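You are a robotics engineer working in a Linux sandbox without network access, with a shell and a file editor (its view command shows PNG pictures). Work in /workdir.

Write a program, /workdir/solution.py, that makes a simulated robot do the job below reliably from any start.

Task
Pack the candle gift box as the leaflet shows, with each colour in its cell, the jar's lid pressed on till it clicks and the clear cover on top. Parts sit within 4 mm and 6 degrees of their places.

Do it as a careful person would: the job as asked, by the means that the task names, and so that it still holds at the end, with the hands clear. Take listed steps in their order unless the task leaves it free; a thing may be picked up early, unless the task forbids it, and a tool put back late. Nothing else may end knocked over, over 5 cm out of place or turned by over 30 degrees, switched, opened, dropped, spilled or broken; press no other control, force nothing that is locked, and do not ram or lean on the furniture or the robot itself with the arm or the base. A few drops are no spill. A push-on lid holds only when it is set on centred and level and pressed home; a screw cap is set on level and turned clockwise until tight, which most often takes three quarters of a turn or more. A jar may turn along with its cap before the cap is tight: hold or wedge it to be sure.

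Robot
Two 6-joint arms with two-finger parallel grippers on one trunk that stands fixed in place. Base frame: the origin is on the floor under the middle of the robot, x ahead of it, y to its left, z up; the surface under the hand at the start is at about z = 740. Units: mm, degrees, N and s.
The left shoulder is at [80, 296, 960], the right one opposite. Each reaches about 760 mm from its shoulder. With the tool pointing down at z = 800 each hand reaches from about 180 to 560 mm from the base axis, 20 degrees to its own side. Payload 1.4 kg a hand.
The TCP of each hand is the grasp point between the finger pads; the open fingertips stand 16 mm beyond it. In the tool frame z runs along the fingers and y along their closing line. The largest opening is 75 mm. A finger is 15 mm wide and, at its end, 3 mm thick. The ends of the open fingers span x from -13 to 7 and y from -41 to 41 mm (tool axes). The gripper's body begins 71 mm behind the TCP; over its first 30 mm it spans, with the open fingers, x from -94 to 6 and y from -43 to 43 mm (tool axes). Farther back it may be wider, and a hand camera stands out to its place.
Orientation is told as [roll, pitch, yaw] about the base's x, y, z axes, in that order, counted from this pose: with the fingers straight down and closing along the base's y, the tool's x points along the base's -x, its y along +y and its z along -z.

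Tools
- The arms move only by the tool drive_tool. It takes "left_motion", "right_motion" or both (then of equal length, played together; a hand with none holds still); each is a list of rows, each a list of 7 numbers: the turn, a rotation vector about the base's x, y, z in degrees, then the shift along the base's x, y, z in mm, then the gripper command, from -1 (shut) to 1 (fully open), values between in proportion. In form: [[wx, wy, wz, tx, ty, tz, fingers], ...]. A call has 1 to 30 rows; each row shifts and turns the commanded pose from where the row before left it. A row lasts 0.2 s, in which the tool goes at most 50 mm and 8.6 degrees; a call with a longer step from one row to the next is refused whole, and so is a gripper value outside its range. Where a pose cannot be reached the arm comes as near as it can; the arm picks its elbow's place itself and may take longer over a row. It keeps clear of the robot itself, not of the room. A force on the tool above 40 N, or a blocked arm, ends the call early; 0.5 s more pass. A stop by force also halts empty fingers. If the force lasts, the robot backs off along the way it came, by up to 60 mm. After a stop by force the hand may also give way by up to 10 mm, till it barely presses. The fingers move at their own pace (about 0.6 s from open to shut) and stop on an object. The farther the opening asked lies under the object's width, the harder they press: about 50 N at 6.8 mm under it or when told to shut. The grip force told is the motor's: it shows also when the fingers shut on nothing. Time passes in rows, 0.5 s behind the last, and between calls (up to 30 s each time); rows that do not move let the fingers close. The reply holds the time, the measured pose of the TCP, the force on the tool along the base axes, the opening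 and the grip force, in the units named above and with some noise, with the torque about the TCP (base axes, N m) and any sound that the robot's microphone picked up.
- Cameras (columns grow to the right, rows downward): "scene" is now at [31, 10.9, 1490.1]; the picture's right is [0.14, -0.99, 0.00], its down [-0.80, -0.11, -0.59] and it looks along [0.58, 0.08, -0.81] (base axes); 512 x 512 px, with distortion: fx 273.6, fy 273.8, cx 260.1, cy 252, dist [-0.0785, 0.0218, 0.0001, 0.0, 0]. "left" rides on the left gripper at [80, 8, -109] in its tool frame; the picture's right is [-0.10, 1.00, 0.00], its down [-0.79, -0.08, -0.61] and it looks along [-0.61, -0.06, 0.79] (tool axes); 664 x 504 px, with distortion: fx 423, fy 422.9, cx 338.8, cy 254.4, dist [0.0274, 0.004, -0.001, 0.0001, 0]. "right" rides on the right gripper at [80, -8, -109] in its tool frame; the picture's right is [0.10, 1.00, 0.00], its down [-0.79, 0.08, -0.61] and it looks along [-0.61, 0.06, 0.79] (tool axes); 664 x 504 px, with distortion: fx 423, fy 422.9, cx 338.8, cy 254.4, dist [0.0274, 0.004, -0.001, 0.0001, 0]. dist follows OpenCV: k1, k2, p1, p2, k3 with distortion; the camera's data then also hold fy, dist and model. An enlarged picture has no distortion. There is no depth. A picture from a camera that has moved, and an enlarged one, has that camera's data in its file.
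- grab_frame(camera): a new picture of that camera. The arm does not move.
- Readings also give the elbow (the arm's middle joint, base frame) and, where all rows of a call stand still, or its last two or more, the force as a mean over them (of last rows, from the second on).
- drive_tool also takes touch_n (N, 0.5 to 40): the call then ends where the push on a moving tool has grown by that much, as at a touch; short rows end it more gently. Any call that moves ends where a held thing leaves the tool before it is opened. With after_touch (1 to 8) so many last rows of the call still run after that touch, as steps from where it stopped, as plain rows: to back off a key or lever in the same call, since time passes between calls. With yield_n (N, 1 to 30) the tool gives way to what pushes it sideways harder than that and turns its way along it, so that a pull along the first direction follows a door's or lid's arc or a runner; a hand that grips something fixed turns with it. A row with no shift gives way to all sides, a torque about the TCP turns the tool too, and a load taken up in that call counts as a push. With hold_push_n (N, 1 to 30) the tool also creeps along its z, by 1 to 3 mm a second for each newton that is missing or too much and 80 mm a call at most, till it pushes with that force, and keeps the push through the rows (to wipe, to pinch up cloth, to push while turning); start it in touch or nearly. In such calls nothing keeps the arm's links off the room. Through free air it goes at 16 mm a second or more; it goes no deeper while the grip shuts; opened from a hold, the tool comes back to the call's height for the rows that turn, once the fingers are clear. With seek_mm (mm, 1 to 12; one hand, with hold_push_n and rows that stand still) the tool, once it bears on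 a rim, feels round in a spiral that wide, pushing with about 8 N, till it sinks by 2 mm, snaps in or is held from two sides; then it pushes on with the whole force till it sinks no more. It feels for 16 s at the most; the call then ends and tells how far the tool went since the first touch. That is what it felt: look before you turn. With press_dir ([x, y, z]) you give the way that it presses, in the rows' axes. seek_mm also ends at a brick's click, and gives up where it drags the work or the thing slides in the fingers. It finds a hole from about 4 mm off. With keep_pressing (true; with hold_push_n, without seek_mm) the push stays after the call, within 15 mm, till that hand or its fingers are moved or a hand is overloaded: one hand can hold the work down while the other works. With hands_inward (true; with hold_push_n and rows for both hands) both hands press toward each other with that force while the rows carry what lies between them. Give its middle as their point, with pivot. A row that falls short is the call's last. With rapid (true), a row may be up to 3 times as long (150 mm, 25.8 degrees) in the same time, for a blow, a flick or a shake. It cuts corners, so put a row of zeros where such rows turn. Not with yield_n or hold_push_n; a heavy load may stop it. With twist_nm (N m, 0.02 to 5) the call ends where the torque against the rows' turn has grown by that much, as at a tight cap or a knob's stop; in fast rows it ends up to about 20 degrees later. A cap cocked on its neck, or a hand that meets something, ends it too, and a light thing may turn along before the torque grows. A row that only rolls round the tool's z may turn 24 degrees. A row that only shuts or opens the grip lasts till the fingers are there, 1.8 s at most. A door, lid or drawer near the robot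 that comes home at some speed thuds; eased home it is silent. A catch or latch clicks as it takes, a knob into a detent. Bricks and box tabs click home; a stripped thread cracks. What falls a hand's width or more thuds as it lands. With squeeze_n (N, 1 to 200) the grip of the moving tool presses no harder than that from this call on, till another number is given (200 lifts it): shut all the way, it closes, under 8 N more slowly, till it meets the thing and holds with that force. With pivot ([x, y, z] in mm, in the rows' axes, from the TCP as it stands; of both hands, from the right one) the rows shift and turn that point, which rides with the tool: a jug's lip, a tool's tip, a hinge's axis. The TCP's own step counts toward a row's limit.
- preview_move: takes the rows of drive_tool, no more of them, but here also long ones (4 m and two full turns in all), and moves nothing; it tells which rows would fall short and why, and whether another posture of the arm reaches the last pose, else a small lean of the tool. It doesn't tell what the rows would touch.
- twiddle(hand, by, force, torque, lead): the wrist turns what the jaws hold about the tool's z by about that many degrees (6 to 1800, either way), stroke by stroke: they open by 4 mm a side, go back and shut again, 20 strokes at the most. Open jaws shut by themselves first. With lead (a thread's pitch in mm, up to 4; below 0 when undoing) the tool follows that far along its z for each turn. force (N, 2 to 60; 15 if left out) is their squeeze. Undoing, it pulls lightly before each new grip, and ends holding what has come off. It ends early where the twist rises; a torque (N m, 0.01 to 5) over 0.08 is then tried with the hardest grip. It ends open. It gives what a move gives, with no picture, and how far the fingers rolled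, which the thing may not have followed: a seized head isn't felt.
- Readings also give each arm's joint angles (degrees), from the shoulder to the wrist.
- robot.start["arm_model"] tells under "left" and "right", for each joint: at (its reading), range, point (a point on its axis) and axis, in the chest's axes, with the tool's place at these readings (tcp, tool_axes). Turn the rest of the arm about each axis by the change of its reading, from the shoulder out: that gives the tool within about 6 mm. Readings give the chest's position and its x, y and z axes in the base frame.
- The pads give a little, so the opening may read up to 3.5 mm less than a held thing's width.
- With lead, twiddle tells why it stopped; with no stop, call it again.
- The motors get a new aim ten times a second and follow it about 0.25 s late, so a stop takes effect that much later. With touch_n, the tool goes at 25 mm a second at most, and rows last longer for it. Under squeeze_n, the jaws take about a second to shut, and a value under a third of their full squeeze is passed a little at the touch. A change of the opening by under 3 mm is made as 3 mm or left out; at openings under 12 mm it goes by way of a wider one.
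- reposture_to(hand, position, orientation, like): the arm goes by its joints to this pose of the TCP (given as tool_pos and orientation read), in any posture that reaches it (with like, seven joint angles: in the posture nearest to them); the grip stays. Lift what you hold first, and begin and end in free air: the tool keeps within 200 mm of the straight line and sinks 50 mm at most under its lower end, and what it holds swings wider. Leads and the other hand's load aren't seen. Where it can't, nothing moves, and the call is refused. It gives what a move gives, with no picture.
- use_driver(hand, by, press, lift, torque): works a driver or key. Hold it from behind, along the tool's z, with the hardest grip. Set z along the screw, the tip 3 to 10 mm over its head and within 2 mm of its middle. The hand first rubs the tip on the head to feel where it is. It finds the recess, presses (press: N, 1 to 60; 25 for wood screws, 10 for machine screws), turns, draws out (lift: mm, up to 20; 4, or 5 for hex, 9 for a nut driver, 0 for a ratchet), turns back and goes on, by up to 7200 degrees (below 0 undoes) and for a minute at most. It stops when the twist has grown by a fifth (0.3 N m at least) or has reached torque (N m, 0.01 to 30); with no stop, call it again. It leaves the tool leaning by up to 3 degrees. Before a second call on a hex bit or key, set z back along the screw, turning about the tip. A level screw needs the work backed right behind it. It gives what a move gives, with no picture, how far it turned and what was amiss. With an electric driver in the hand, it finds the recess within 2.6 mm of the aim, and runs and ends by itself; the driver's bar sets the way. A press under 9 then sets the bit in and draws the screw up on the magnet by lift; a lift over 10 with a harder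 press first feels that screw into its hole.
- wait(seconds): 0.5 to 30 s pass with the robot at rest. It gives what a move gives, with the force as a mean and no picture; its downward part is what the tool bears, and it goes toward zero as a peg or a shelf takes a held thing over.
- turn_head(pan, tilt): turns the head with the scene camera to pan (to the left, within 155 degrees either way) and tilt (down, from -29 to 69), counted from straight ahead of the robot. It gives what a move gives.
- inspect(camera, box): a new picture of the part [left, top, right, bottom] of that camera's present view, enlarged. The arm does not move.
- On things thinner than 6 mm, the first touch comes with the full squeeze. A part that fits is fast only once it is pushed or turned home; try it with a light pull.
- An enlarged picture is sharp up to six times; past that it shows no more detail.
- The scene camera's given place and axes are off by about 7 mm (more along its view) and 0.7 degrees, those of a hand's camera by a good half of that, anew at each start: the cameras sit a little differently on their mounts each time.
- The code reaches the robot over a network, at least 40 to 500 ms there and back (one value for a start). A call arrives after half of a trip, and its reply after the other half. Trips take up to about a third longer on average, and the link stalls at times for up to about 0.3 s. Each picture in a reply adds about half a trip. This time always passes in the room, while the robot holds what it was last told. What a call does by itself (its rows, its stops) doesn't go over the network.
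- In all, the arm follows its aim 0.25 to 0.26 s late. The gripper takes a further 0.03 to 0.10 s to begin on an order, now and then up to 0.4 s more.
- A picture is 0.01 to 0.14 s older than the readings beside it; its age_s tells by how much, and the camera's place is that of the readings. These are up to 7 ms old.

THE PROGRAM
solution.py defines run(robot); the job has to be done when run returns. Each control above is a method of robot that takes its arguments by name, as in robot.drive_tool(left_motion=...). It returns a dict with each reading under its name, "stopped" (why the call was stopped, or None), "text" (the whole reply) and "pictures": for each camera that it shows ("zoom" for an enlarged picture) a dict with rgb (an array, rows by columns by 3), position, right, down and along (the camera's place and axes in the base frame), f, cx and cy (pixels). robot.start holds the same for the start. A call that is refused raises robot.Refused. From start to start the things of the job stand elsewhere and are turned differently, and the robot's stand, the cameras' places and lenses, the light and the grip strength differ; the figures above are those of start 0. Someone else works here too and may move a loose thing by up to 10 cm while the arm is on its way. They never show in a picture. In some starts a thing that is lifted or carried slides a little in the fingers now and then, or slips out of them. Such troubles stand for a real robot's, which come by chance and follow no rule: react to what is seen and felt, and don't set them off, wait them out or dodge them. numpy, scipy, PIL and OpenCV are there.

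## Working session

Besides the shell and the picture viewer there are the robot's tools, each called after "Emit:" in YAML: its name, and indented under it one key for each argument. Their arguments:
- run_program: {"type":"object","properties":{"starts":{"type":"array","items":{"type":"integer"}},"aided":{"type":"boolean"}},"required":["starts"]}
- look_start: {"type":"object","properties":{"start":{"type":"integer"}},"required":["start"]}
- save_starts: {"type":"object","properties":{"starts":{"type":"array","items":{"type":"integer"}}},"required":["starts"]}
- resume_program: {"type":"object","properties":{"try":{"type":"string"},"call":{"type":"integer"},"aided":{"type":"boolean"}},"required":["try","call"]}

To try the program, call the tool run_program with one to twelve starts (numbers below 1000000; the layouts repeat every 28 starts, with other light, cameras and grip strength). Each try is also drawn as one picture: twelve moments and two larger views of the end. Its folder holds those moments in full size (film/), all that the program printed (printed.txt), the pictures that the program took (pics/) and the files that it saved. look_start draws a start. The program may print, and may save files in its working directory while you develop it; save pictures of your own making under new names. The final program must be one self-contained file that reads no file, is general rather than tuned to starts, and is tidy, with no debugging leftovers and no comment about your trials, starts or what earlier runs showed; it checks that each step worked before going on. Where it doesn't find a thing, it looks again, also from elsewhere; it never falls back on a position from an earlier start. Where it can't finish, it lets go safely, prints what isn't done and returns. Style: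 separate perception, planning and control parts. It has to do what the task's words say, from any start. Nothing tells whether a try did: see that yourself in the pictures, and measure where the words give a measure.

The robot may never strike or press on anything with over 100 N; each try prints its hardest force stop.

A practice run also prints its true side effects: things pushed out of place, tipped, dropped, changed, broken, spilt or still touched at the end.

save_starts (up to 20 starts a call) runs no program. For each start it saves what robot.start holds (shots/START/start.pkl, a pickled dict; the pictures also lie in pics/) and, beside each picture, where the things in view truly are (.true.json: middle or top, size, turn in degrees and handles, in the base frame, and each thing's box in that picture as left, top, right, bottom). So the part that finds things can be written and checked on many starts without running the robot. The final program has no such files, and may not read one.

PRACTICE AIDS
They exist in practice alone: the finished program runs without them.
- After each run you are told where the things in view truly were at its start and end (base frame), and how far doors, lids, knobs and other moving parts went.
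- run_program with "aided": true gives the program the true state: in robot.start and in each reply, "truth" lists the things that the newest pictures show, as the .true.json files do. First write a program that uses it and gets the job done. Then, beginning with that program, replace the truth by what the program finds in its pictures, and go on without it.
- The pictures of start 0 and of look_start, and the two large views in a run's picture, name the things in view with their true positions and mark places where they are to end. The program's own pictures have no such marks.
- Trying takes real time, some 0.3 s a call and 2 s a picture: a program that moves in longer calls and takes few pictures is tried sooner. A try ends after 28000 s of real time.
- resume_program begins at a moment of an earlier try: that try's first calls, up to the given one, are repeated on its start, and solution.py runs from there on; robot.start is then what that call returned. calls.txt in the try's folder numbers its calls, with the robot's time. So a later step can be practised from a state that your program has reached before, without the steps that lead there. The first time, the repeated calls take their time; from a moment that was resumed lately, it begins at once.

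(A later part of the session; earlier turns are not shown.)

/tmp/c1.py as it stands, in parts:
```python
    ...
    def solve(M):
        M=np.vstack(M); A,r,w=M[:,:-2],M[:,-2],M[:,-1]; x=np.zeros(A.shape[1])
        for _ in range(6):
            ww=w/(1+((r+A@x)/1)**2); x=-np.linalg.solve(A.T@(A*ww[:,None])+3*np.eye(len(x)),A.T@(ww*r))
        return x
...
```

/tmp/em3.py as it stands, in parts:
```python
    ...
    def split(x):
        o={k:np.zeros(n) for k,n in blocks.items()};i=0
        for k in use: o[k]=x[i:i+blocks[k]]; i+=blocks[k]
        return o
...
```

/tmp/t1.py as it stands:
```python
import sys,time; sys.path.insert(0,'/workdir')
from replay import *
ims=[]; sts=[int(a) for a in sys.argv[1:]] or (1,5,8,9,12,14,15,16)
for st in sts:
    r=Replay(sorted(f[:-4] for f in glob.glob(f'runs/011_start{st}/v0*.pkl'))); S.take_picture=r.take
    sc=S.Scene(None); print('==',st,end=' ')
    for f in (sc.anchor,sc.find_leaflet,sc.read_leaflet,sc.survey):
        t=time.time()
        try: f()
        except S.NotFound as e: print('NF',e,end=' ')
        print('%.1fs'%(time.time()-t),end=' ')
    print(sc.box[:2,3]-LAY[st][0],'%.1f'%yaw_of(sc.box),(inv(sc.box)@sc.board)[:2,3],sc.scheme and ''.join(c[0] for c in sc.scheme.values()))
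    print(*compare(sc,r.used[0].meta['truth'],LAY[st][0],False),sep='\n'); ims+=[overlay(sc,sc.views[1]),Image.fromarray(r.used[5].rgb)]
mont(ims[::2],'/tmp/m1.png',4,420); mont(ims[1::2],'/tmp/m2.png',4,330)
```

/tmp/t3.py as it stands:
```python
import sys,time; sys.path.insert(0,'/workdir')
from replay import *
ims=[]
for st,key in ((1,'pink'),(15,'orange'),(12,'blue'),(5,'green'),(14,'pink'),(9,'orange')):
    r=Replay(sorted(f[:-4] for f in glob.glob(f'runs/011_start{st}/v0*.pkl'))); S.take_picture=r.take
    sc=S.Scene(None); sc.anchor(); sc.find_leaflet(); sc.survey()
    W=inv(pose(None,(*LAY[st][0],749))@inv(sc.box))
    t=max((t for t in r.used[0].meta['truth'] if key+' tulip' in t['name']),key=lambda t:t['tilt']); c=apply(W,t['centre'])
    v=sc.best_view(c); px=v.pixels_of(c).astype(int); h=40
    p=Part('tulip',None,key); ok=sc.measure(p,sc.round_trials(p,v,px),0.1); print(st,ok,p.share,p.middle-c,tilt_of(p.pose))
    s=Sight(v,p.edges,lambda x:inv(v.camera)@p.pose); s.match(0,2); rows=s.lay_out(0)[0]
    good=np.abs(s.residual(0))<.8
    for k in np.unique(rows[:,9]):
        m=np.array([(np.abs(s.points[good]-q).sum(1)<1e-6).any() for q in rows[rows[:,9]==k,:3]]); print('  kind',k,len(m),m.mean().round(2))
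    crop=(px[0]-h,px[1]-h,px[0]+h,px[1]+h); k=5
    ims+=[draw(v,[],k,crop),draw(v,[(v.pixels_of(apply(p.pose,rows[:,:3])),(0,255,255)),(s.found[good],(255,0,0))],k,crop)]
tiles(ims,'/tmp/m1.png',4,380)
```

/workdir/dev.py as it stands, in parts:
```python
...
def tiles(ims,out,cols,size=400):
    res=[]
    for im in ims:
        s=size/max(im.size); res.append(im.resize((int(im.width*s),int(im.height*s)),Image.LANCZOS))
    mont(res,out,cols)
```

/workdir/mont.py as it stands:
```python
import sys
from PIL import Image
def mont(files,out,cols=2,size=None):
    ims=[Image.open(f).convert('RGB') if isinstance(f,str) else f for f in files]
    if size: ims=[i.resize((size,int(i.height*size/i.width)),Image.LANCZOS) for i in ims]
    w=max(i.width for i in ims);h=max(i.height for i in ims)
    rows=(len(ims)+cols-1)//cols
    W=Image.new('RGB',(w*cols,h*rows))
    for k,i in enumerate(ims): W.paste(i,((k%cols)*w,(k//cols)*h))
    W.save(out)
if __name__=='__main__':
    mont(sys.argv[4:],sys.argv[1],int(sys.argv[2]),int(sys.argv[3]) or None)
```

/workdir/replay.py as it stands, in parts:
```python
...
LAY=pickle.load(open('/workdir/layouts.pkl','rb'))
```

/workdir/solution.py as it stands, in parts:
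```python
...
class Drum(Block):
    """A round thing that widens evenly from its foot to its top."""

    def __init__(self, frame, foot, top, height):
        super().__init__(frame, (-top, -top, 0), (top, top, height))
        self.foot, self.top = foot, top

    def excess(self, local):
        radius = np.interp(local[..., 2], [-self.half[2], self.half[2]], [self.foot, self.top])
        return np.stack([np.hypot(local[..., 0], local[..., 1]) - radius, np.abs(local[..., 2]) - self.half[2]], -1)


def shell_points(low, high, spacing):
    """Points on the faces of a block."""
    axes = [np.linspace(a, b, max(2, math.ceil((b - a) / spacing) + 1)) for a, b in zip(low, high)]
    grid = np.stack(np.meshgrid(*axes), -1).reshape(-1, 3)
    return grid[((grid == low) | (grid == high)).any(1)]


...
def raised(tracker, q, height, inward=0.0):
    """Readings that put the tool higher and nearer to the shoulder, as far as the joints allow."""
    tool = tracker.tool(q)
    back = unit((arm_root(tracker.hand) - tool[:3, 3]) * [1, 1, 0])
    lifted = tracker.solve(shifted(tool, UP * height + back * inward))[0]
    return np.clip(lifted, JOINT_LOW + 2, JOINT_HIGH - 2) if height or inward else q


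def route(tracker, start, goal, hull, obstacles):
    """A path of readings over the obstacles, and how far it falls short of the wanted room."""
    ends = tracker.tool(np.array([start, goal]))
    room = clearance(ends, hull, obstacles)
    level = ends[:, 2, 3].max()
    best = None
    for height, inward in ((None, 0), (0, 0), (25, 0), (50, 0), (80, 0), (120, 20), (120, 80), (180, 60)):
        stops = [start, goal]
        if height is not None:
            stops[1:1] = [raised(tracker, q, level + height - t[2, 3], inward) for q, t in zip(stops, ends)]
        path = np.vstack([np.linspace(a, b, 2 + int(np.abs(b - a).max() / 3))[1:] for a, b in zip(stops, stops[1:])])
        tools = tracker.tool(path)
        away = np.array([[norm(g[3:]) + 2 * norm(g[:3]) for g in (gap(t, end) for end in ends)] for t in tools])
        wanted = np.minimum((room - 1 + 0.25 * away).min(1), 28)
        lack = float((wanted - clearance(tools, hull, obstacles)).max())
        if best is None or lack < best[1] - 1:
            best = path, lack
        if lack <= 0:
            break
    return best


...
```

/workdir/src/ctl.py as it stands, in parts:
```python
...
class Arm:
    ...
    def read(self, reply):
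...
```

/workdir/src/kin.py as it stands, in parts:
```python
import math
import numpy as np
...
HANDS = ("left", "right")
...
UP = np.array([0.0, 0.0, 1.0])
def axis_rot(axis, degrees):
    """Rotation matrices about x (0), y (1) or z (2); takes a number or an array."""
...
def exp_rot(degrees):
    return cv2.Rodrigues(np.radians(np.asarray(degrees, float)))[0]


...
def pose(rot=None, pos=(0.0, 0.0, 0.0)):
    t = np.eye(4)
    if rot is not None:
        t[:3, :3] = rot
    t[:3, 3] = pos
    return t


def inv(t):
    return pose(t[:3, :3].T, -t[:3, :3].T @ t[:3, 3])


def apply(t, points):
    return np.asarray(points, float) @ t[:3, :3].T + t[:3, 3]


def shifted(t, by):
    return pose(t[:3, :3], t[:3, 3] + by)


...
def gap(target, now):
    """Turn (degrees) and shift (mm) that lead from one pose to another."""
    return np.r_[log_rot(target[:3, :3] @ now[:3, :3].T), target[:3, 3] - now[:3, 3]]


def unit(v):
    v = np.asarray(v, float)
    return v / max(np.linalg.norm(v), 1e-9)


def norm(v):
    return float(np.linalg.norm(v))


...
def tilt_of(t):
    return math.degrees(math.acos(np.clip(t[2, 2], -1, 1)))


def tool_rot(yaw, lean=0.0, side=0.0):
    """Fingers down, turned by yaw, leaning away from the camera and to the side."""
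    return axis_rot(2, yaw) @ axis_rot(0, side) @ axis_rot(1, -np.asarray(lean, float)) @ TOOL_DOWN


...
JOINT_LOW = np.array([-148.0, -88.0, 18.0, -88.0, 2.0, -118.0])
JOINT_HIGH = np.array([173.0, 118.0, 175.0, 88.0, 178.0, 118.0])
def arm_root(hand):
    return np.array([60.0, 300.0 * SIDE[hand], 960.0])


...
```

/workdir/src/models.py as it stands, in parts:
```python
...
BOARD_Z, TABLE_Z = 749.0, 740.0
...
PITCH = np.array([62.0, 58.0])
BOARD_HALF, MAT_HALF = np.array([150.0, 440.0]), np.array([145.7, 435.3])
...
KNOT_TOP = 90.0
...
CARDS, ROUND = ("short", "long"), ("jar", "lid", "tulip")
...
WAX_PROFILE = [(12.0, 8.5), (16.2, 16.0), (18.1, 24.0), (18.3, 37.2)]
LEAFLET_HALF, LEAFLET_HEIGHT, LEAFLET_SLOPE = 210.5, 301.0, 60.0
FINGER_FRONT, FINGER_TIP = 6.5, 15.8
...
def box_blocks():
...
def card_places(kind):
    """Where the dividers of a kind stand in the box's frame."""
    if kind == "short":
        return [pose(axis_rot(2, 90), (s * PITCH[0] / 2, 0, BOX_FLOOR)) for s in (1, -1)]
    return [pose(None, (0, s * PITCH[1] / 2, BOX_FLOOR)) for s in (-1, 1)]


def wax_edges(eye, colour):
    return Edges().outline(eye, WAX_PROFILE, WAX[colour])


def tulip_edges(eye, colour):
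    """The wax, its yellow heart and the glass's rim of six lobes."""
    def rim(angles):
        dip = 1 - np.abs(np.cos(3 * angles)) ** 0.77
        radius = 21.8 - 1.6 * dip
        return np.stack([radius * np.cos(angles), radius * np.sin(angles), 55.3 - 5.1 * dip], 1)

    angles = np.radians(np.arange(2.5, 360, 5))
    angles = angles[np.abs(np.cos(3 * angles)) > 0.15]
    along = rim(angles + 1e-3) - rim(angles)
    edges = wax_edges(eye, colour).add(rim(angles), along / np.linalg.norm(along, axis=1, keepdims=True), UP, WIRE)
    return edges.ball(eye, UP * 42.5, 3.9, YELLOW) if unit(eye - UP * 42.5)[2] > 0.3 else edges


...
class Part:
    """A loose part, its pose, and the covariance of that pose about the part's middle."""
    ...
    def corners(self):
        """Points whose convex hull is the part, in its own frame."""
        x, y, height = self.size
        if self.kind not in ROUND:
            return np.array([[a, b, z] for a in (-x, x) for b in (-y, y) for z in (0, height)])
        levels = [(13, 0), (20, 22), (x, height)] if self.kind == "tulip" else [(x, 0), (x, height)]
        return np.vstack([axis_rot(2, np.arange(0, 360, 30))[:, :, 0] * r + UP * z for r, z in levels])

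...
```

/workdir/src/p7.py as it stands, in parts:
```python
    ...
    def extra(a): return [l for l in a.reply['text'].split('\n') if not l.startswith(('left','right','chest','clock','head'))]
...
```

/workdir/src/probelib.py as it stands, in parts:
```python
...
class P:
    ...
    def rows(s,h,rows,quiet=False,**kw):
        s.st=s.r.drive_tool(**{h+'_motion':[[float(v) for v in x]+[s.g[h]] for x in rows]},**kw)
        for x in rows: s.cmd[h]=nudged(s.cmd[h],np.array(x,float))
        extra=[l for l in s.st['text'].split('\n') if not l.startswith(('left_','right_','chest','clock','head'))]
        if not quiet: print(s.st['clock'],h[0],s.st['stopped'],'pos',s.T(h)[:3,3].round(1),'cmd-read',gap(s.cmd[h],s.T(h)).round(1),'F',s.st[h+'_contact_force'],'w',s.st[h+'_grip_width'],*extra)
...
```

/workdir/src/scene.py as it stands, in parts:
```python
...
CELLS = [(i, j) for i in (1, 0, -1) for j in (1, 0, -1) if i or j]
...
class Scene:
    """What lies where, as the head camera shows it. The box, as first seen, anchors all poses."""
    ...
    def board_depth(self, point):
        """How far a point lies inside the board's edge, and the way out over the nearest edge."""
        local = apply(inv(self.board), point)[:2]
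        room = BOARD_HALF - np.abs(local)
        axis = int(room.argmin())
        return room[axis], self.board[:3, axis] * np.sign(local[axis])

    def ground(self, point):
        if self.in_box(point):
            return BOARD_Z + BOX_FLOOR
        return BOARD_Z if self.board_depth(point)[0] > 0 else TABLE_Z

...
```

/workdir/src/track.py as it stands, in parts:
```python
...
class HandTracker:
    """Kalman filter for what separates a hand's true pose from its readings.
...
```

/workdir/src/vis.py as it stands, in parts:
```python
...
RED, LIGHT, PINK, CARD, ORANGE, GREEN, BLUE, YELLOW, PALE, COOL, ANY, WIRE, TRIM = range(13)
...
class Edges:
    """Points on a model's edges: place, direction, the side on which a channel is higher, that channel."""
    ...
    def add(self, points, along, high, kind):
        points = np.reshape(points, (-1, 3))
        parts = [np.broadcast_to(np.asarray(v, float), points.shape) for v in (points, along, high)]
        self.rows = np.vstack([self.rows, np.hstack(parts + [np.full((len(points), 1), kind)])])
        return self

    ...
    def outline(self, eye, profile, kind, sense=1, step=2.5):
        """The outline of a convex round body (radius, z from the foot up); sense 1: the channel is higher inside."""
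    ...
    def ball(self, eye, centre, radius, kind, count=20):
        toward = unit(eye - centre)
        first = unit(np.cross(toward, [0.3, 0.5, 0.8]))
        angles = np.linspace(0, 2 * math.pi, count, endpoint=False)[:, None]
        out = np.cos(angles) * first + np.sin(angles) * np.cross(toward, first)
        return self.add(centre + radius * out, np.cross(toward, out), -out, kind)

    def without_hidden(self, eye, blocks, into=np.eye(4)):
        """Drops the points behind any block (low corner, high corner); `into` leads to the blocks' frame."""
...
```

View /tmp/m1.png

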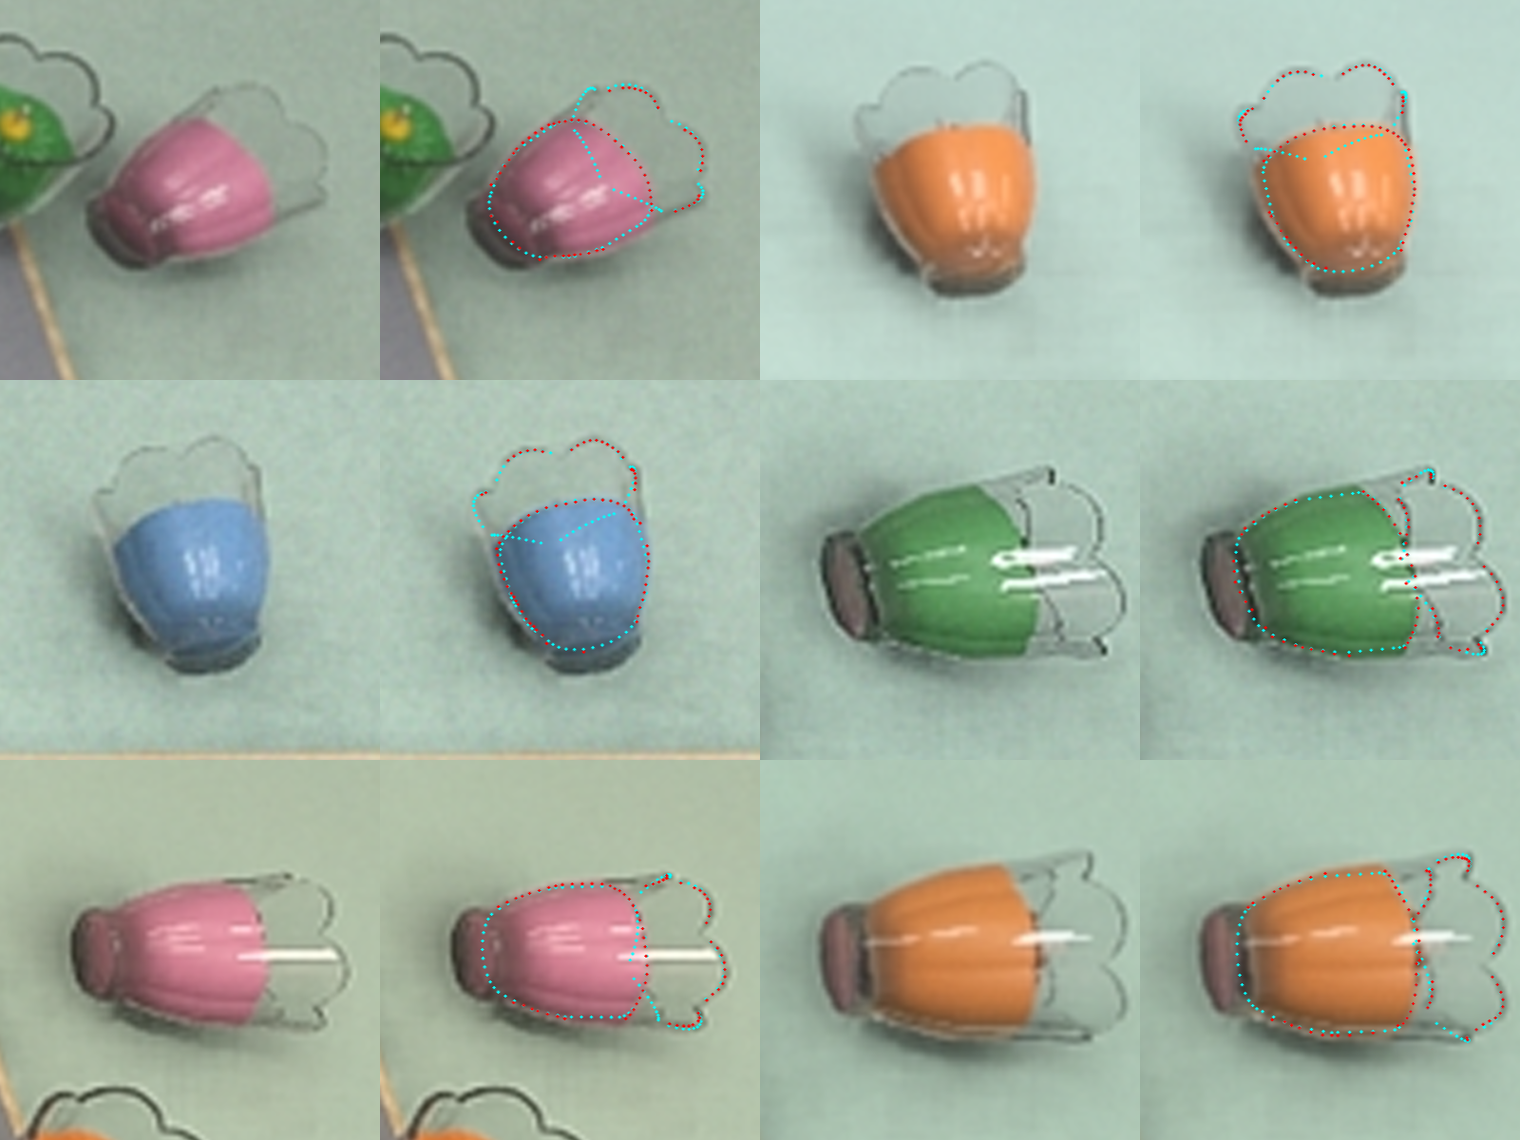

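```bash
cd /workdir; python3 - <<'E'
s=open('src/models.py').read()
s=s.replace('''    edges = wax_edges(eye, colour).add(rim(angles), along / np.linalg.norm(along, axis=1, keepdims=True), UP, WIRE)
    return edges.ball(eye, UP * 42.5, 3.9, YELLOW) if unit(eye - UP * 42.5)[2] > 0.3 else edges
''','''    edges = Edges().add(rim(angles), along / np.linalg.norm(along, axis=1, keepdims=True), UP, WIRE)
    edges = edges.without_hidden(eye, [[[-17, -17, 16], [17, 17, 38]]])
    wax = wax_edges(eye, colour).rows
    if unit(eye - UP * 42.5)[2] > 0.3:
        edges.ball(eye, UP * 42.5, 3.9, YELLOW)
    else:
        wax = wax[wax[:, 2] > WAX_PROFILE[0][1]]
        edges.outline(eye, [(12.6, 0.0), (13.0, 4.5)], LIGHT, -1)
        edges.rows = edges.rows[np.abs(edges.rows[:, 2] - 4.5) > 0.1]
    return Edges(np.vstack([wax, edges.rows]))
''')
open('src/models.py','w').write(s)
E
python3 /tmp/t3.py; python3 /tmp/t1.py
```

```text
1 True 0.608939851885354 [ 2.2  -0.66 -1.18] 84.57809333010991
  kind 1.0 17 1.0
  kind 2.0 50 0.82
  kind 11.0 40 0.57
15 True 0.6167633933089256 [ 1.8  -2.31 -1.16] 84.85015515489832
  kind 1.0 17 0.94
  kind 4.0 48 0.85
  kind 11.0 46 0.65
12 True 0.621955011253867 [ 1.47 -0.64 -0.07] 84.49233037675592
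  kind 1.0 17 0.94
  kind 6.0 48 0.9
  kind 11.0 44 0.55
5 True 0.7220954590032099 [-0.    0.48  0.46] 83.7431224326522
  kind 1.0 18 1.0
  kind 5.0 47 0.74
  kind 11.0 54 0.83
14 True 0.6935965148790687 [1.06 0.01 0.19] 83.73210447650214
  kind 1.0 18 1.0
  kind 2.0 48 0.85
  kind 11.0 47 0.64
9 True 0.6426518428746991 [-0.21 -0.89  0.26] 84.4007411573024
  kind 1.0 18 0.94
  kind 4.0 48 0.77
  kind 11.0 58 0.78
== 1 0.3s 1.2s 0.0s 3.8s [7.39 5.72] -0.1 [-35.08  25.49] ooggbbpp
cover e=[ 2.3  2.4 -2.5] tilt 3/3 sh 0.85
pink tulip e=[ 2.5 -0.9 -1.6] tilt 85/84 sh 0.61
lid e=[ 1.5 -1.2 -2.2] tilt 29/29 sh 0.76
== 5 0.2s 1.2s 0.0s 2.1s [1.95 7.41] -0.3 [-35.02  24.96] ooggbbpp
lid e=[-1.1  0.8  3.7] tilt 7/5 sh 0.81
== 8 0.2s 1.0s 0.0s 1.5s [-0.4   0.97] -0.6 [-35.07  25.77] ooggbbpp

== 9 0.2s 1.0s 0.0s 2.4s [-7.14 -1.96] -0.3 [-35.05  25.48] ooggbbpp
cover e=[ 3.8  3.5 -3.8] tilt 3/3 sh 0.85
lid e=[-1.2 -0.5  0.5] tilt 7/20 sh 0.72
== 12 0.2s 1.0s 0.0s 2.2s [-5.12 -0.7 ] 0.2 [-35.11  24.95] ooggbbpp

== 14 0.2s 1.0s 0.0s 1.9s [10.76  9.29] 0.6 [-35.1   25.37] ooggbbpp

== 15 0.2s 1.1s 0.0s 2.5s [ 8.25 -1.01] -0.3 [-35.13  25.45] ooggbbpp
orange tulip e=[ 2.  -2.4 -1.3] tilt 85/84 sh 0.62
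== 16 0.2s 1.1s 0.0s 2.0s [  8.88 -11.39] -0.5 [-35.11  25.02] ooggbbpp
green tulip e=[-0.   0.2 -0. ] tilt 0/0 sh 0.56
lid e=[ 0.5 -0.2  0.1] tilt 0/0 sh 0.67
```

```bash
cd /workdir; ls runs/008_start0/*.png | xargs -n1 basename | tr '\n' ' '; cat src/p5.py | sed -n 25,79p
```

```text
film.png v000_s_all.png v001_sz_box.png v002_l_mount.png v003_l_cal.png v004_l_cal.png v005_l_cal.png v006_l_hover.png v007_l_atgrip.png v008_l_gripped.png v009_l_lifted.png v010_l_over.png v011_l_over2.png v012_sz_over2.png v013_l_z33.png v014_sz_z33.png v015_l_z0.png v016_sz_z0.png v017_l_after.png v018_l_hover.png v019_l_atgrip.png v020_l_gripped.png v021_l_lifted.png v022_l_over.png v023_l_over2.png v024_sz_over2.png v025_l_z33.png v026_sz_z33.png v027_l_z0.png v028_sz_z0.png v029_l_after.png v030_l_hover.png v031_l_atgrip.png v032_l_gripped.png v033_l_lifted.png v034_l_over.png v035_l_over2.png v036_sz_over2.png v037_l_z33.png v038_sz_z33.png v039_l_z0.png v040_sz_z0.png v041_l_after.png v042_l_hover.png v043_l_atgrip.png v044_l_gripped.png v045_l_lifted.png v046_l_over.png v047_l_over2.png v048_sz_over2.png v049_l_z33.png v050_sz_z33.png v051_l_z0.png v052_sz_z0.png v053_l_after.png v054_sz_end.png         DEV.tag=tag; v=a.look(); before=a.tool
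        f=a.tracker.learn_pose(v,a.q,[(box_edges,box)]+(things or []))
        print('   learn',v.name,f.good,'score %.0f share %.2f surprise %.1f'%(f.score,f.share,f.surprise),'corr',gap(a.tool,before),'doubt',a.tracker.doubt(a.q))
    def settle(a,T,tol,at=(0,0,0)):
        for i in range(6):
            ok=a.settle(T,tol,at,tries=1); say(a,'  settle %s'%ok,T)
            if ok: break
    for h in HANDS: transit(arms[h],pose(tool_rot(0),(250,430*SIDE[h],960)))
    DEV.tag='all'; sv=take_picture(robot,'scene')
    def szoom(tag,pt,half=43):
        DEV.tag=tag; c=sv.project(apply(inv(sv.told),pt)); return take_picture(robot,'scene',[c[0]-half,c[1]-half,c[0]+half,c[1]+half])
    szoom('box',(bx,by,770),48)
    a=arms['left']
    DEV.tag='mount'; print('mount',a.tracker.learn_mount(take_picture(robot,'left'),a.opening))
    for yaw,lean,p in ((-40,5,(-90,70,130)),(-90,15,(-20,90,110)),(0,0,(-80,60,110))):
        transit(a,pose(tool_rot(yaw,lean),box[:3,3]+p)); learn(a,'cal')
    print('lead',a.lead.T)
    for idx,target in ((3,box@pose(axis_rot(2,-90),(31,0,4))),(2,box@pose(axis_rot(2,-90),(-31,0,4))),(1,box@pose(None,(0,-29,4))),(0,box@pose(None,(0,29,4)))):
        kind,src=cards[idx]; half=CARD_LENGTH[kind]/2
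        load=shell_points((-half,-1.5,0),(half,1.5,34),12)
        best=None
        for lean in range(-20,50,5):
            for off in range(-64,65,4):
                R=tool_rot(0,lean); G=pose(R,np.array([off,0,34-15])-R@[1,0,FINGER_TIP])
                Ts=np.array([src@G,shifted(src@G,UP*60),target@G,shifted(target@G,UP*50)])
                room=a.tracker.solve(Ts)[1].min()
                if room<3: continue
                c=clearance(Ts[[0,2]],hand_hull(14),obst(idx)).min()
                s=min(room,12)+2*min(c,8)-abs(lean-5)*.1-abs(off)*.1
                if best is None or s>best[0]: best=(s,G,lean,off,room,c)
        print('GRASP',idx,best and best[2:]); G=best[1]
        a.grip(22)
        T=src@G
        transit(a,shifted(T,UP*40)); learn(a,'hover',[(lambda e,k=k:card_edges(e,k),p) for i,(k,p) in enumerate(cards) if abs(p[1,3]-by)>100])
        settle(a,shifted(T,UP*25),(1,1,1,1.5,1,2))
        a.go(T); say(a,'down',T); settle(a,T,(.7,.7,.5,1,.7,1.5))
        DEV.tag='atgrip'; a.look()
        a.grip(0,rows=4); say(a,'gripped',T); held=inv(a.tool)@src; print('held vs plan',gap(held,inv(G)))
        DEV.tag='gripped'; a.look()
        a.go(shifted(T,UP*55),pace=15); say(a,'lifted',shifted(T,UP*55))
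        DEV.tag='lifted'; a.look()
        D=target@inv(held)
        transit(a,shifted(D,UP*50),apply(held,load),idx); learn(a,'over')
        at=apply(held,(0,0,0))
        settle(a,shifted(D,UP*40),(.4,.4,.3,.5,.5,1.5),at); learn(a,'over2'); szoom('over2',(bx,by,790),48)
        settle(a,shifted(D,UP*40),(.4,.4,.3,.5,.5,1.5),at)
        for z in (33,25,12,0):
            a.go(shifted(D,UP*z),pace=5,free=False); say(a,'z%d'%z,shifted(D,UP*z))
            if z in(33,0): learn(a,'z%d'%z); szoom('z%d'%z,(bx,by,790),48)
        a.grip(14); say(a,'open',D)
        a.go(shifted(a.tool,UP*45)); cards[idx][1]=target
        learn(a,'after')
        print([ (t['name'],t['centre'],t['yaw'],t['tilt']) for t in DEV.truth if 'divider' in t['name'] or 'gift box' in t['name']])
    print('lead',a.lead.T)
    transit(a,pose(tool_rot(0),(250,430,960))); szoom('end',(bx,by,770),48)
```

```bash
cd /workdir/runs/008_start0; python3 - <<'E'
import sys; sys.path.insert(0,'/workdir')
from dev import *
n='v006_l_hover v011_l_over2 v012_sz_over2 v024_sz_over2 v030_l_hover v035_l_over2 v036_sz_over2 v048_sz_over2'.split()
tiles([Image.open(x+'.png') for x in n],'/tmp/m1.png',4,450)
E
```

```text
(no output)
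```

View /tmp/m1.png

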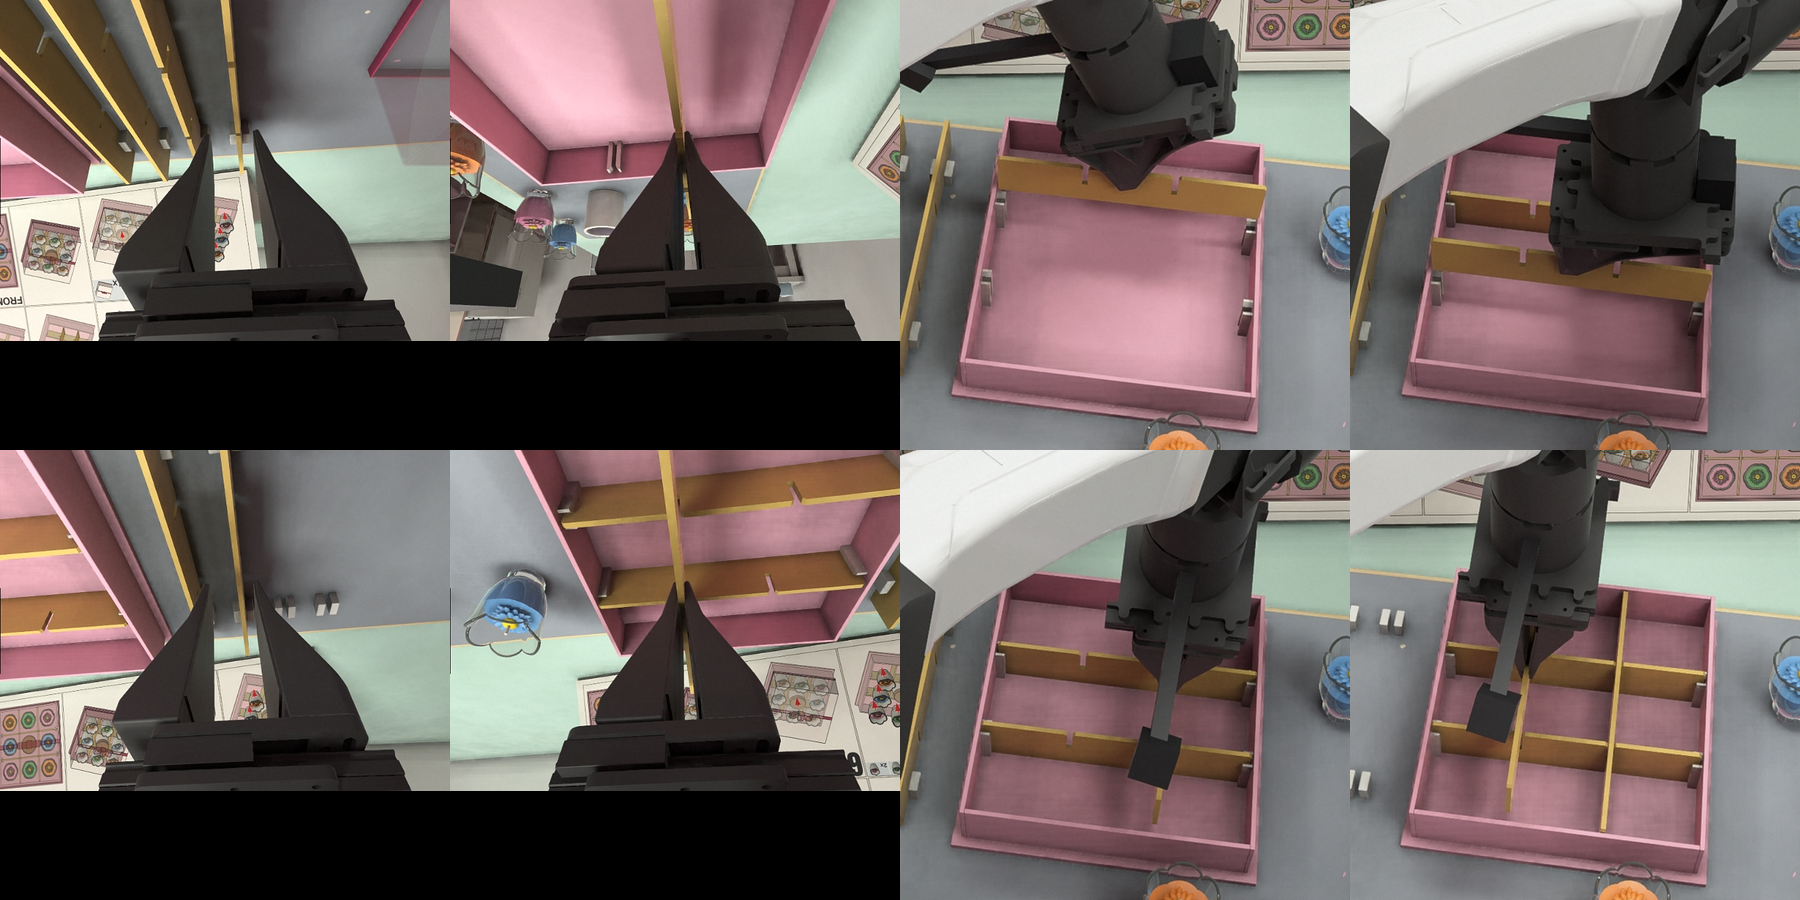

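```bash
cd /workdir; cat > src/plan.py <<'E'
from scene import *

# ---------------------------------------------------------------- planning: room to move

PARK = np.array([-24.0, -22.0, 80.0, 64.0, 95.0, 3.0])
FAR = 40.0


class Block:
    def __init__(self, frame, low, high):
        low, high = np.asarray(low, float), np.asarray(high, float)
        middle = frame @ pose(None, (low + high) / 2)
        self.back, self.half = inv(middle), (high - low) / 2
        self.middle, self.extent = middle[:3, 3], np.abs(middle[:3, :3]) @ self.half

    def excess(self, local):
        return np.abs(local) - self.half

    def distance(self, points):
        over = self.excess(apply(self.back, points))
        return np.sqrt((np.maximum(over, 0) ** 2).sum(-1)) + np.minimum(over.max(-1), 0)


class Drum(Block):
    """A round thing that widens evenly from its foot to its top."""

    def __init__(self, frame, foot, top, height):
        super().__init__(frame, (-top, -top, 0), (top, top, height))
        self.foot, self.top = foot, top

    def excess(self, local):
        radius = np.interp(local[..., 2], [-self.half[2], self.half[2]], [self.foot, self.top])
        return np.stack([np.hypot(local[..., 0], local[..., 1]) - radius, np.abs(local[..., 2]) - self.half[2]], -1)


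def solids_of(part, place=None):
    place = part.pose if place is None else place
    if part.kind in ROUND:
        return [Drum(place, 17 if part.kind == "tulip" else 23, part.size[0], part.size[2])]
    body = [Block(place, part.size * (-1, -1, 0), part.size)]
    return body + [Block(place, (-37, -10, 72), (37, 10, KNOT_TOP))] * (part.kind == "cover")


def obstacles_in(scene, skip=None):
    """The furniture, the robot's trunk and all parts but one."""
    base = np.eye(4)
    found = [Block(base, (150, -900, 700), (1200, 900, TABLE_Z)), Block(base, (-100, -100, 0), (85, 100, 1500)),
             Block(scene.board, (*-BOARD_HALF, TABLE_Z - BOARD_Z), (*BOARD_HALF, 0)),
             Block(scene.board, (-500, 650, -10), (600, 700, 700)),
             Block(scene.leaflet, (-8, -LEAFLET_HALF, -30), (LEAFLET_HEIGHT, LEAFLET_HALF, 4))]
    found += [Block(scene.board, (x - 5, 96, 0), (x + 5, 215, 13)) for x in (-30, 100)]
    found += [Block(scene.box, *block) for block in box_blocks()]
    return found + [solid for part in scene.parts if part is not skip for solid in solids_of(part)]


def shell_points(low, high, spacing):
    """Points on the faces of a block."""
    axes = [np.linspace(a, b, max(2, math.ceil((b - a) / spacing) + 1)) for a, b in zip(low, high)]
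    grid = np.stack(np.meshgrid(*axes), -1).reshape(-1, 3)
    return grid[((grid == low) | (grid == high)).any(1)]


def skin_of(part):
    """Points on a part, in its own frame."""
    if part.kind in ROUND:
        return np.vstack([part.corners(), [0, 0, 0]])
    return shell_points(part.size * (-1, -1, 0), part.size, 12 if part.kind in CARDS else 24)


def finger_hull(opening):
    """Points (x, y, z, padding) on the fingers, in the tool frame."""
    levels = [-55.0, -41.0, -28.0, -15.0, -3.0, 6.0, FINGER_TIP]
    rows = []
    for z in (FINGER_TIP, 11, 6, 1, -4, -10, -16, -24, -32, -42, -55):
        back = np.interp(z, levels, [-68, -57, -45, -33, -20.6, -13.6, -4.5])
        thick = np.interp(z, levels, [24, 20, 14, 8.6, 6, 4.4, 3])
        for x in np.linspace(back, FINGER_FRONT, 3 if z > 0 else 4):
            rows += [[x, sign * (opening / 2 + y), z, 0] for sign in (1, -1) for y in (0, thick)]
    return np.array(rows, float)


def body_hull():
    """The same for the gripper's body, the wrist and the camera on its stalk."""
    rows = [[*point, 7] for point in shell_points((-92, -46, -100), (4, 46, -70), 24) if point[2] > -80 or point[0] % 96 == 4]
    rows += [[-44, 0, -130, 52], [-44, 0, -170, 52]] + [[x, 0, -128, 16] for x in (20, 40, 60)]
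    return np.array(rows + [[87, y, -118, 25] for y in (-8, 8)], float)


def hand_hull(opening, load=()):
    return np.vstack([finger_hull(opening), body_hull()] + [[*point, 0] for point in load])


def clearance(tools, hull, obstacles):
    """The least distance between the hull at each pose and any obstacle, up to FAR."""
    tools = np.asarray(tools).reshape(-1, 4, 4)
    points = (hull[:, :3] @ tools[:, :3, :3].transpose(0, 2, 1) + tools[:, None, :3, 3]).reshape(-1, 3)
    pads = np.tile(hull[:, 3], len(tools))
    least, reach = np.full(len(points), FAR), pads + FAR
    x, y, z = np.ascontiguousarray(points.T)
    for obstacle in obstacles if len(tools) else ():
        near = np.flatnonzero(z - reach < obstacle.middle[2] + obstacle.extent[2])
        for axis, values in enumerate((x, y)):
            near = near[np.abs(values[near] - obstacle.middle[axis]) - reach[near] < obstacle.extent[axis]]
        least[near] = np.minimum(least[near], obstacle.distance(points[near]) - pads[near])
    return least.reshape(len(tools), len(hull)).min(1)


def raised(tracker, q, height, inward=0.0):
    """Readings that put the tool higher and nearer to the shoulder, as far as the joints allow."""
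    tool = tracker.tool(q)
    back = unit((arm_root(tracker.hand) - tool[:3, 3]) * [1, 1, 0])
    lifted = tracker.solve(shifted(tool, UP * height + back * inward))[0]
    return np.clip(lifted, JOINT_LOW + 2, JOINT_HIGH - 2) if height or inward else q


def route(tracker, start, goal, hull, obstacles):
    """A path of readings over the obstacles, and how far it falls short of the wanted room."""
    ends = tracker.tool(np.array([start, goal]))
    room = clearance(ends, hull, obstacles)
    level = ends[:, 2, 3].max()
    best = None
    for height, inward in ((None, 0), (0, 0), (25, 0), (50, 0), (80, 0), (120, 20), (120, 80), (180, 60)):
        stops = [start, goal]
        if height is not None:
            stops[1:1] = [raised(tracker, q, level + height - t[2, 3], inward) for q, t in zip(stops, ends)]
        path = np.vstack([np.linspace(a, b, 2 + int(np.abs(b - a).max() / 2))[1:] for a, b in zip(stops, stops[1:])])
        tools = tracker.tool(path)
        away = np.array([[norm(g[3:]) + 2 * norm(g[:3]) for g in (gap(t, end) for end in ends)] for t in tools])
        wanted = np.minimum((room - 1 + 0.25 * away).min(1), 28)
        lack = float((wanted - clearance(tools, hull, obstacles)).max())
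        if best is None or lack < best[1] - 1:
            best = path, lack
        if lack <= 0:
            break
    return best


# ---------------------------------------------------------------- planning: grasps and transfers

# How deep the fingers reach, what they read on the part, their squeeze, and their openings to let go and to approach.
Grip = namedtuple("Grip", "depth width squeeze release approach")
GRIPS = {"short": Grip(15, 2.2, 200, 14, 22), "long": Grip(15, 2.2, 200, 14, 22), "jar": Grip(15, 45.6, 40, 55, 70),
         "lid": Grip(7.5, 45, 200, 55, 70), "tulip": Grip(17, 42, 35, 53, 68), "cover": Grip(13, 19.2, 200, 33, 45)}
# One pick and place: the tool's pose at the pick, and the part's pose at the end.
Leg = namedtuple("Leg", "cost hand part pick drop")
HOVER, EXTRA_LEG, NEVER = 42.0, 22.0, 1e4
PAD = np.array([[x, 0, z] for z in np.linspace(-20, FINGER_TIP, 37)
                for x in np.linspace(np.interp(z, [-28, -15, -3, 6, FINGER_TIP], [-45, -33, -20.6, -13.6, -4.5]), FINGER_FRONT, 9)])


def top_grasp(lean, top, depth):
    """The tool pose at which the pads reach that deep below a point, centred on it."""
    rot = tool_rot(0, lean)
    pad = PAD @ rot.T
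    low = pad[:, 2].min()
    return pose(rot, np.subtract(top, [pad[pad[:, 2] < low + depth, 0].mean(), 0, low + depth]))


def grasps_of(part, lying=False):
    """Tool poses in the part's frame, by variant and by turn about the part's axis, and each variant's cost."""
    depth, top = GRIPS[part.kind].depth, KNOT_TOP if part.kind == "cover" else part.size[2]
    leans = (-55, -48, -40, -30, -20, -10, 0, 10, 18, 25, 31, 37, 43, 49, 55)
    offsets = (-64, -48, -14, 0, 14, 48, 64) if part.kind == "short" else range(-60, 61, 15) if part.kind == "long" else (0,)
    variants = [(top_grasp(lean, (offset, 0, top), depth), 0.08 * abs(offset) + lean ** 2 / (100 if part.kind == "lid" else 250))
                for lean in leans for offset in offsets]
    if lying:
        rots = [tool_rot(0, sign * lean) for sign in (1, -1) for lean in range(65, 116, 10)]
        variants = [(pose(rot, UP * 38 - rot @ (-1, 0, 7)), 0.0) for rot in rots]
    turns = np.array([pose(axis_rot(2, yaw)) for yaw in range(0, 360, 10 if part.kind in ROUND else 180)])
    return np.array([turns @ grasp for grasp, _ in variants]), np.array([cost for _, cost in variants])


def phase_of(place):
    """The turn about a tilted part's axis that brings its y axis level."""
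    return math.degrees(math.atan2(place[2, 1], place[2, 0])) if tilt_of(place) > 3 else 0.0


class Planner:
    """Chooses hand, grasp and, where one pick is not enough, a spot to set a part down on the way."""

    def __init__(self, scene, trackers, part):
        self.scene, self.trackers, self.part = scene, trackers, part
        self.obstacles = obstacles_in(scene, part)
        self.grasps, self.extra = grasps_of(part)
        self.opening = GRIPS[part.kind].release + 2
        self.tables = {}

    def costs(self, hand, place, rough=False):
        """What each grasp costs with the part at this place; rough costs leave the obstacles out."""
        key = hand, place.tobytes(), rough, len(self.grasps)
        if key in self.tables:
            return self.tables[key]
        tools = place @ self.grasps
        if rough:
            q, room = self.trackers[hand].solve(tools)
            above = tools.copy()
            above[..., 2, 3] += HOVER
            room = np.minimum(room, self.trackers[hand].solve(above)[1] + 2)
            sideways = np.degrees(np.arcsin(np.abs(tools[..., 2, 1])))
            cost = 30 * np.exp(-np.maximum(room, 0) / 8) + 0.02 * np.abs(q[..., 5]) + 0.05 * np.abs(q[..., 4] - 90) + 0.5 * sideways
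            cost = cost + self.extra[:, None] + NEVER * ((room < 3) | (tools[..., 2, 2] > -0.5) | (sideways > 20))
        else:
            cost = self.costs(hand, place, True).copy()
            able = cost < NEVER
            fingers = clearance(tools[able], finger_hull(self.opening), self.obstacles)
            body = clearance(tools[able], body_hull(), self.obstacles + solids_of(self.part, place))
            cost[able] += 25 * np.exp(-np.maximum(fingers, 0) / 3) + 25 * np.exp(-np.maximum(body, 0) / 7)
            cost[able] += NEVER * ((fingers < 1.2) | (body < 1))
        self.tables[key] = cost
        return cost

    def leg(self, start, end, rough=False, lobes=False, turn=True):
        """The cheapest single pick that takes the part from one pose to another, or to its like."""
        spin = pose(axis_rot(2, phase_of(start)))
        count = self.grasps.shape[1]
        apart = np.subtract.outer(np.arange(count), np.arange(count))
        pairing = 10.0 * lobes * (apart % 6 != 0) + NEVER * (not turn) * (apart != 0)
        best = None
        for hand in HANDS:
            if self.costs(hand, start @ spin, True).min() + self.costs(hand, end @ spin, True).min() > NEVER:
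                continue
            total = self.costs(hand, start @ spin, rough)[:, :, None] + self.costs(hand, end @ spin, rough)[:, None] + pairing
            v, i, j = np.unravel_index(total.argmin(), total.shape)
            if total[v, i, j] < (best.cost if best else NEVER):
                pick = start @ spin @ self.grasps[v, i]
                best = Leg(total[v, i, j], hand, self.part, pick, end @ spin @ self.grasps[v, j] @ inv(pick) @ start)
        return best

    def spots(self):
        """Free places on the board where the part can stand."""
        if self.part.kind in CARDS:
            return []
        if self.part.kind == "cover":
            places = [pose(axis_rot(2, yaw), (x, y, 0)) for x in (-30, 20) for y in (-300, -250, 325) for yaw in range(0, 180, 30)]
        else:
            places = [pose(None, (x, y, 0)) for x in (-112, -60, 0, 60) for y in range(-390, 400, 30)]
        places = np.array([self.scene.board @ place for place in places])
        hull = np.array([[*point, 0] for point in skin_of(self.part)])
        above = [o for o in self.obstacles if o.middle[2] + o.extent[2] > BOARD_Z + 1]
        free = clearance(places, hull, above) > (8 if self.part.kind == "cover" else 16)
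        held_up = [min(self.scene.board_depth(p)[0] for p in apply(place, self.part.corners())) > 0 for place in places]
        return list(places[free & held_up])

    def by_way_of(self, spots, cost_on, turn=True, count=10):
        """The best first leg to one of the spots; cost_on(spot, rough) is the cost from there on."""
        def trip(spot, rough):
            first = self.leg(self.part.pose, spot, rough, turn=turn)
            if first is None:
                return Leg(NEVER, *[None] * 4)
            return first._replace(cost=first.cost + EXTRA_LEG + cost_on(spot, rough) + 0.01 * norm((spot - self.part.pose)[:3, 3]))

        best = None
        for tried, (bound, i) in enumerate(sorted((trip(spot, True).cost, i) for i, spot in enumerate(spots))):
            if bound >= (best.cost if best else NEVER) or tried >= (count if best else 6 * count):
                break
            leg = trip(spots[i], False)
            best = leg if leg.cost < (best.cost if best else NEVER) else best
        return best

    def towards(self, goal):
        """The next leg on the part's way to its goal, or None."""
        def cost_of(leg):
            return leg.cost if leg else NEVER

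        part = self.part
        if tilt_of(part.pose) > 45:
            return self.by_way_of(self.spots(), lambda spot, rough: 0.0) or self.turn_lying()
        direct = None
        if part.kind != "lid" or tilt_of(part.pose) < 3 and self.scene.board_depth(part.middle)[0] > 0:
            direct = self.leg(part.pose, goal, lobes=part.kind == "tulip")
        if direct and direct.cost < EXTRA_LEG + 25:
            return direct
        detour = self.by_way_of(self.spots(), lambda spot, rough: min(cost_of(self.leg(spot, goal, rough)), 500))
        return min(direct, detour, key=cost_of)

    def turn_lying(self):
        """A leg that lays a toppled part down again with a heading from which it can be stood up."""
        part, upright = self.part, Planner(self.scene, self.trackers, self.part)
        stands = self.spots()[::3]
        self.grasps, self.extra = grasps_of(part, lying=True)
        height = part.pose[2, 3] - self.scene.ground(part.middle) + BOARD_Z
        spots = []
        for stand in stands:
            for turn in axis_rot(2, np.arange(0, 360, 30)) @ part.pose[:3, :3]:
                spots.append(pose(turn, [*(stand[:2, 3] - turn[:2, 2] * part.size[2] / 2), height]))

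        def cost_on(spot, rough):
            legs = [upright.leg(spot, stand, rough) for stand in stands[::3]]
            return min([leg.cost for leg in legs if leg] + [NEVER])
        return self.by_way_of(spots, cost_on, turn=False)
E
sed -i 's/^import math$/import math\nfrom collections import namedtuple\n/' src/kin.py; head -8 src/kin.py
cat > /tmp/p1.py <<'E'
import sys,time; sys.path.insert(0,'/workdir')
from replay import *
from plan import *
def truth_scene(st):
    b,tr=LAY[st]; sc=Scene(None); sc.box=pose(None,(*b,749)); sc.board=sc.box@pose(None,(-35,25,0))
    sc.leaflet=sc.board@pose(axis_rot(1,-60),(195,-35,-7)); sc.scheme=dict(zip(CELLS,[dict(o='orange',g='green',p='pink',b='blue')[c] for c in 'ogpbbpgo']))
    rng=np.random.default_rng(st)
    for t in tr:
        n=t['name']; c=np.array(t['centre'],float)
        k='short' if 'short' in n else 'long' if 'long' in n else 'tulip' if 'tulip' in n else 'jar' if 'white jar' in n else 'lid' if 'lid' in n else 'cover' if 'cover' in n else None
        if not k: continue
        p=Part(k,None,n.split()[0] if k=='tulip' else None); R=np.eye(3); h=p.size[2]/2
        if k=='cover': R=axis_rot(2,t['yaw']); h=45
        if k in ROUND:
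            d,out=sc.board_depth(c); R=exp_rot(np.cross(UP,out)*t['tilt'])@axis_rot(2,rng.uniform(0,60))
        p.pose=pose(R,c-R[:,2]*h); sc.parts.append(p)
    return sc
def goals(sc):
    b=sc.box
    g=[(k,None,b@p) for k in CARDS for p in card_places(k)]+[('jar',None,b@pose(None,UP*5)),('lid',None,b@pose(None,UP*47))]
    g+=[('tulip',sc.scheme[c],b@pose(axis_rot(2,90),(*(PITCH*c),5))) for c in CELLS]
    return g+[('cover',None,b@pose(axis_rot(2,90),UP*4))]
def desc(leg):
    def f(T): return '%d'%round(math.copysign(math.degrees(math.acos(-T[2,2])),-T[2,0]))
    return '%s%s(%.0f)'%(leg.hand[0].upper(),f(leg.pick),leg.cost)
if __name__=='__main__':
  for st in [int(a) for a in sys.argv[1:]] or range(20):
    sc=truth_scene(st); tk={h:HandTracker(h) for h in HANDS}; done=[]; out=[]; t0=time.time(); n=0
    for k,col,goal in goals(sc):
        s=(col or k)[:3]+':'
        for _ in range(5):
            legs=[Planner(sc,tk,p).towards(goal) for p in sc.parts if p.kind==k and p.colour==col and not any(p is d for d in done)]
            legs=[l for l in legs if l]
            if not legs: s+='FAIL'; break
            l=min(legs,key=lambda l:l.cost+100*(tilt_of(l.part.pose)>45)); l.part.pose=l.drop; s+=desc(l); n+=1
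            if norm((l.drop-goal)[:3,3])<1: done.append(l.part); break
        else: s+='LOOP'
        out.append(s)
    print(st,LAY[st][0],'%d legs %.0fs'%(n,time.time()-t0),*out,flush=True)
E
timeout 550 python3 /tmp/p1.py 0 1 6 7
```

```text
import math
from collections import namedtuple

import numpy as np
import cv2
from scipy.spatial.transform import Rotation

# ---------------------------------------------------------------- geometry helpers
0 (483, 15) 15 legs 1s sho:L25(10) sho:L10(4) lon:L18(6) lon:L10(4) jar:R25(15) lid:R18(13) ora:L25(12) gre:L25(14) pin:R25(12) blu:R25(13) blu:R18(11) pin:R18(9) gre:R18(9) ora:R10(8) cov:L18(10)
1 (433, -35) 18 legs 4s sho:L18(7) sho:L10(4) lon:L18(6) lon:L10(4) jar:R25(15) lid:R-29(36)R10(7) ora:R25(12) gre:R18(10) pin:R18(10) blu:R18(10) blu:R10(11) pin:R1(51)R-41(43)R18(8) gre:R18(9) ora:R10(8) cov:L18(6)
6 (533, 115) 14 legs 1s sho:L31(15) sho:L18(8) lon:L18(4) lon:L10(3) jar:L31(19) lid:R37(44) ora:L25(13) gre:L31(16) pin:L37(17) blu:L37(18) blu:R31(15) pin:L10(8) gre:FAIL ora:R25(10) cov:L25(13)
7 (533, -35) 14 legs 1s sho:L43(36) sho:L25(27) lon:L25(22) lon:L25(11) jar:R25(15) lid:FAIL ora:L43(20) gre:R37(16) pin:R31(14) blu:L25(12) blu:R18(11) pin:R18(9) gre:R18(9) ora:R18(9) cov:L49(24)
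```

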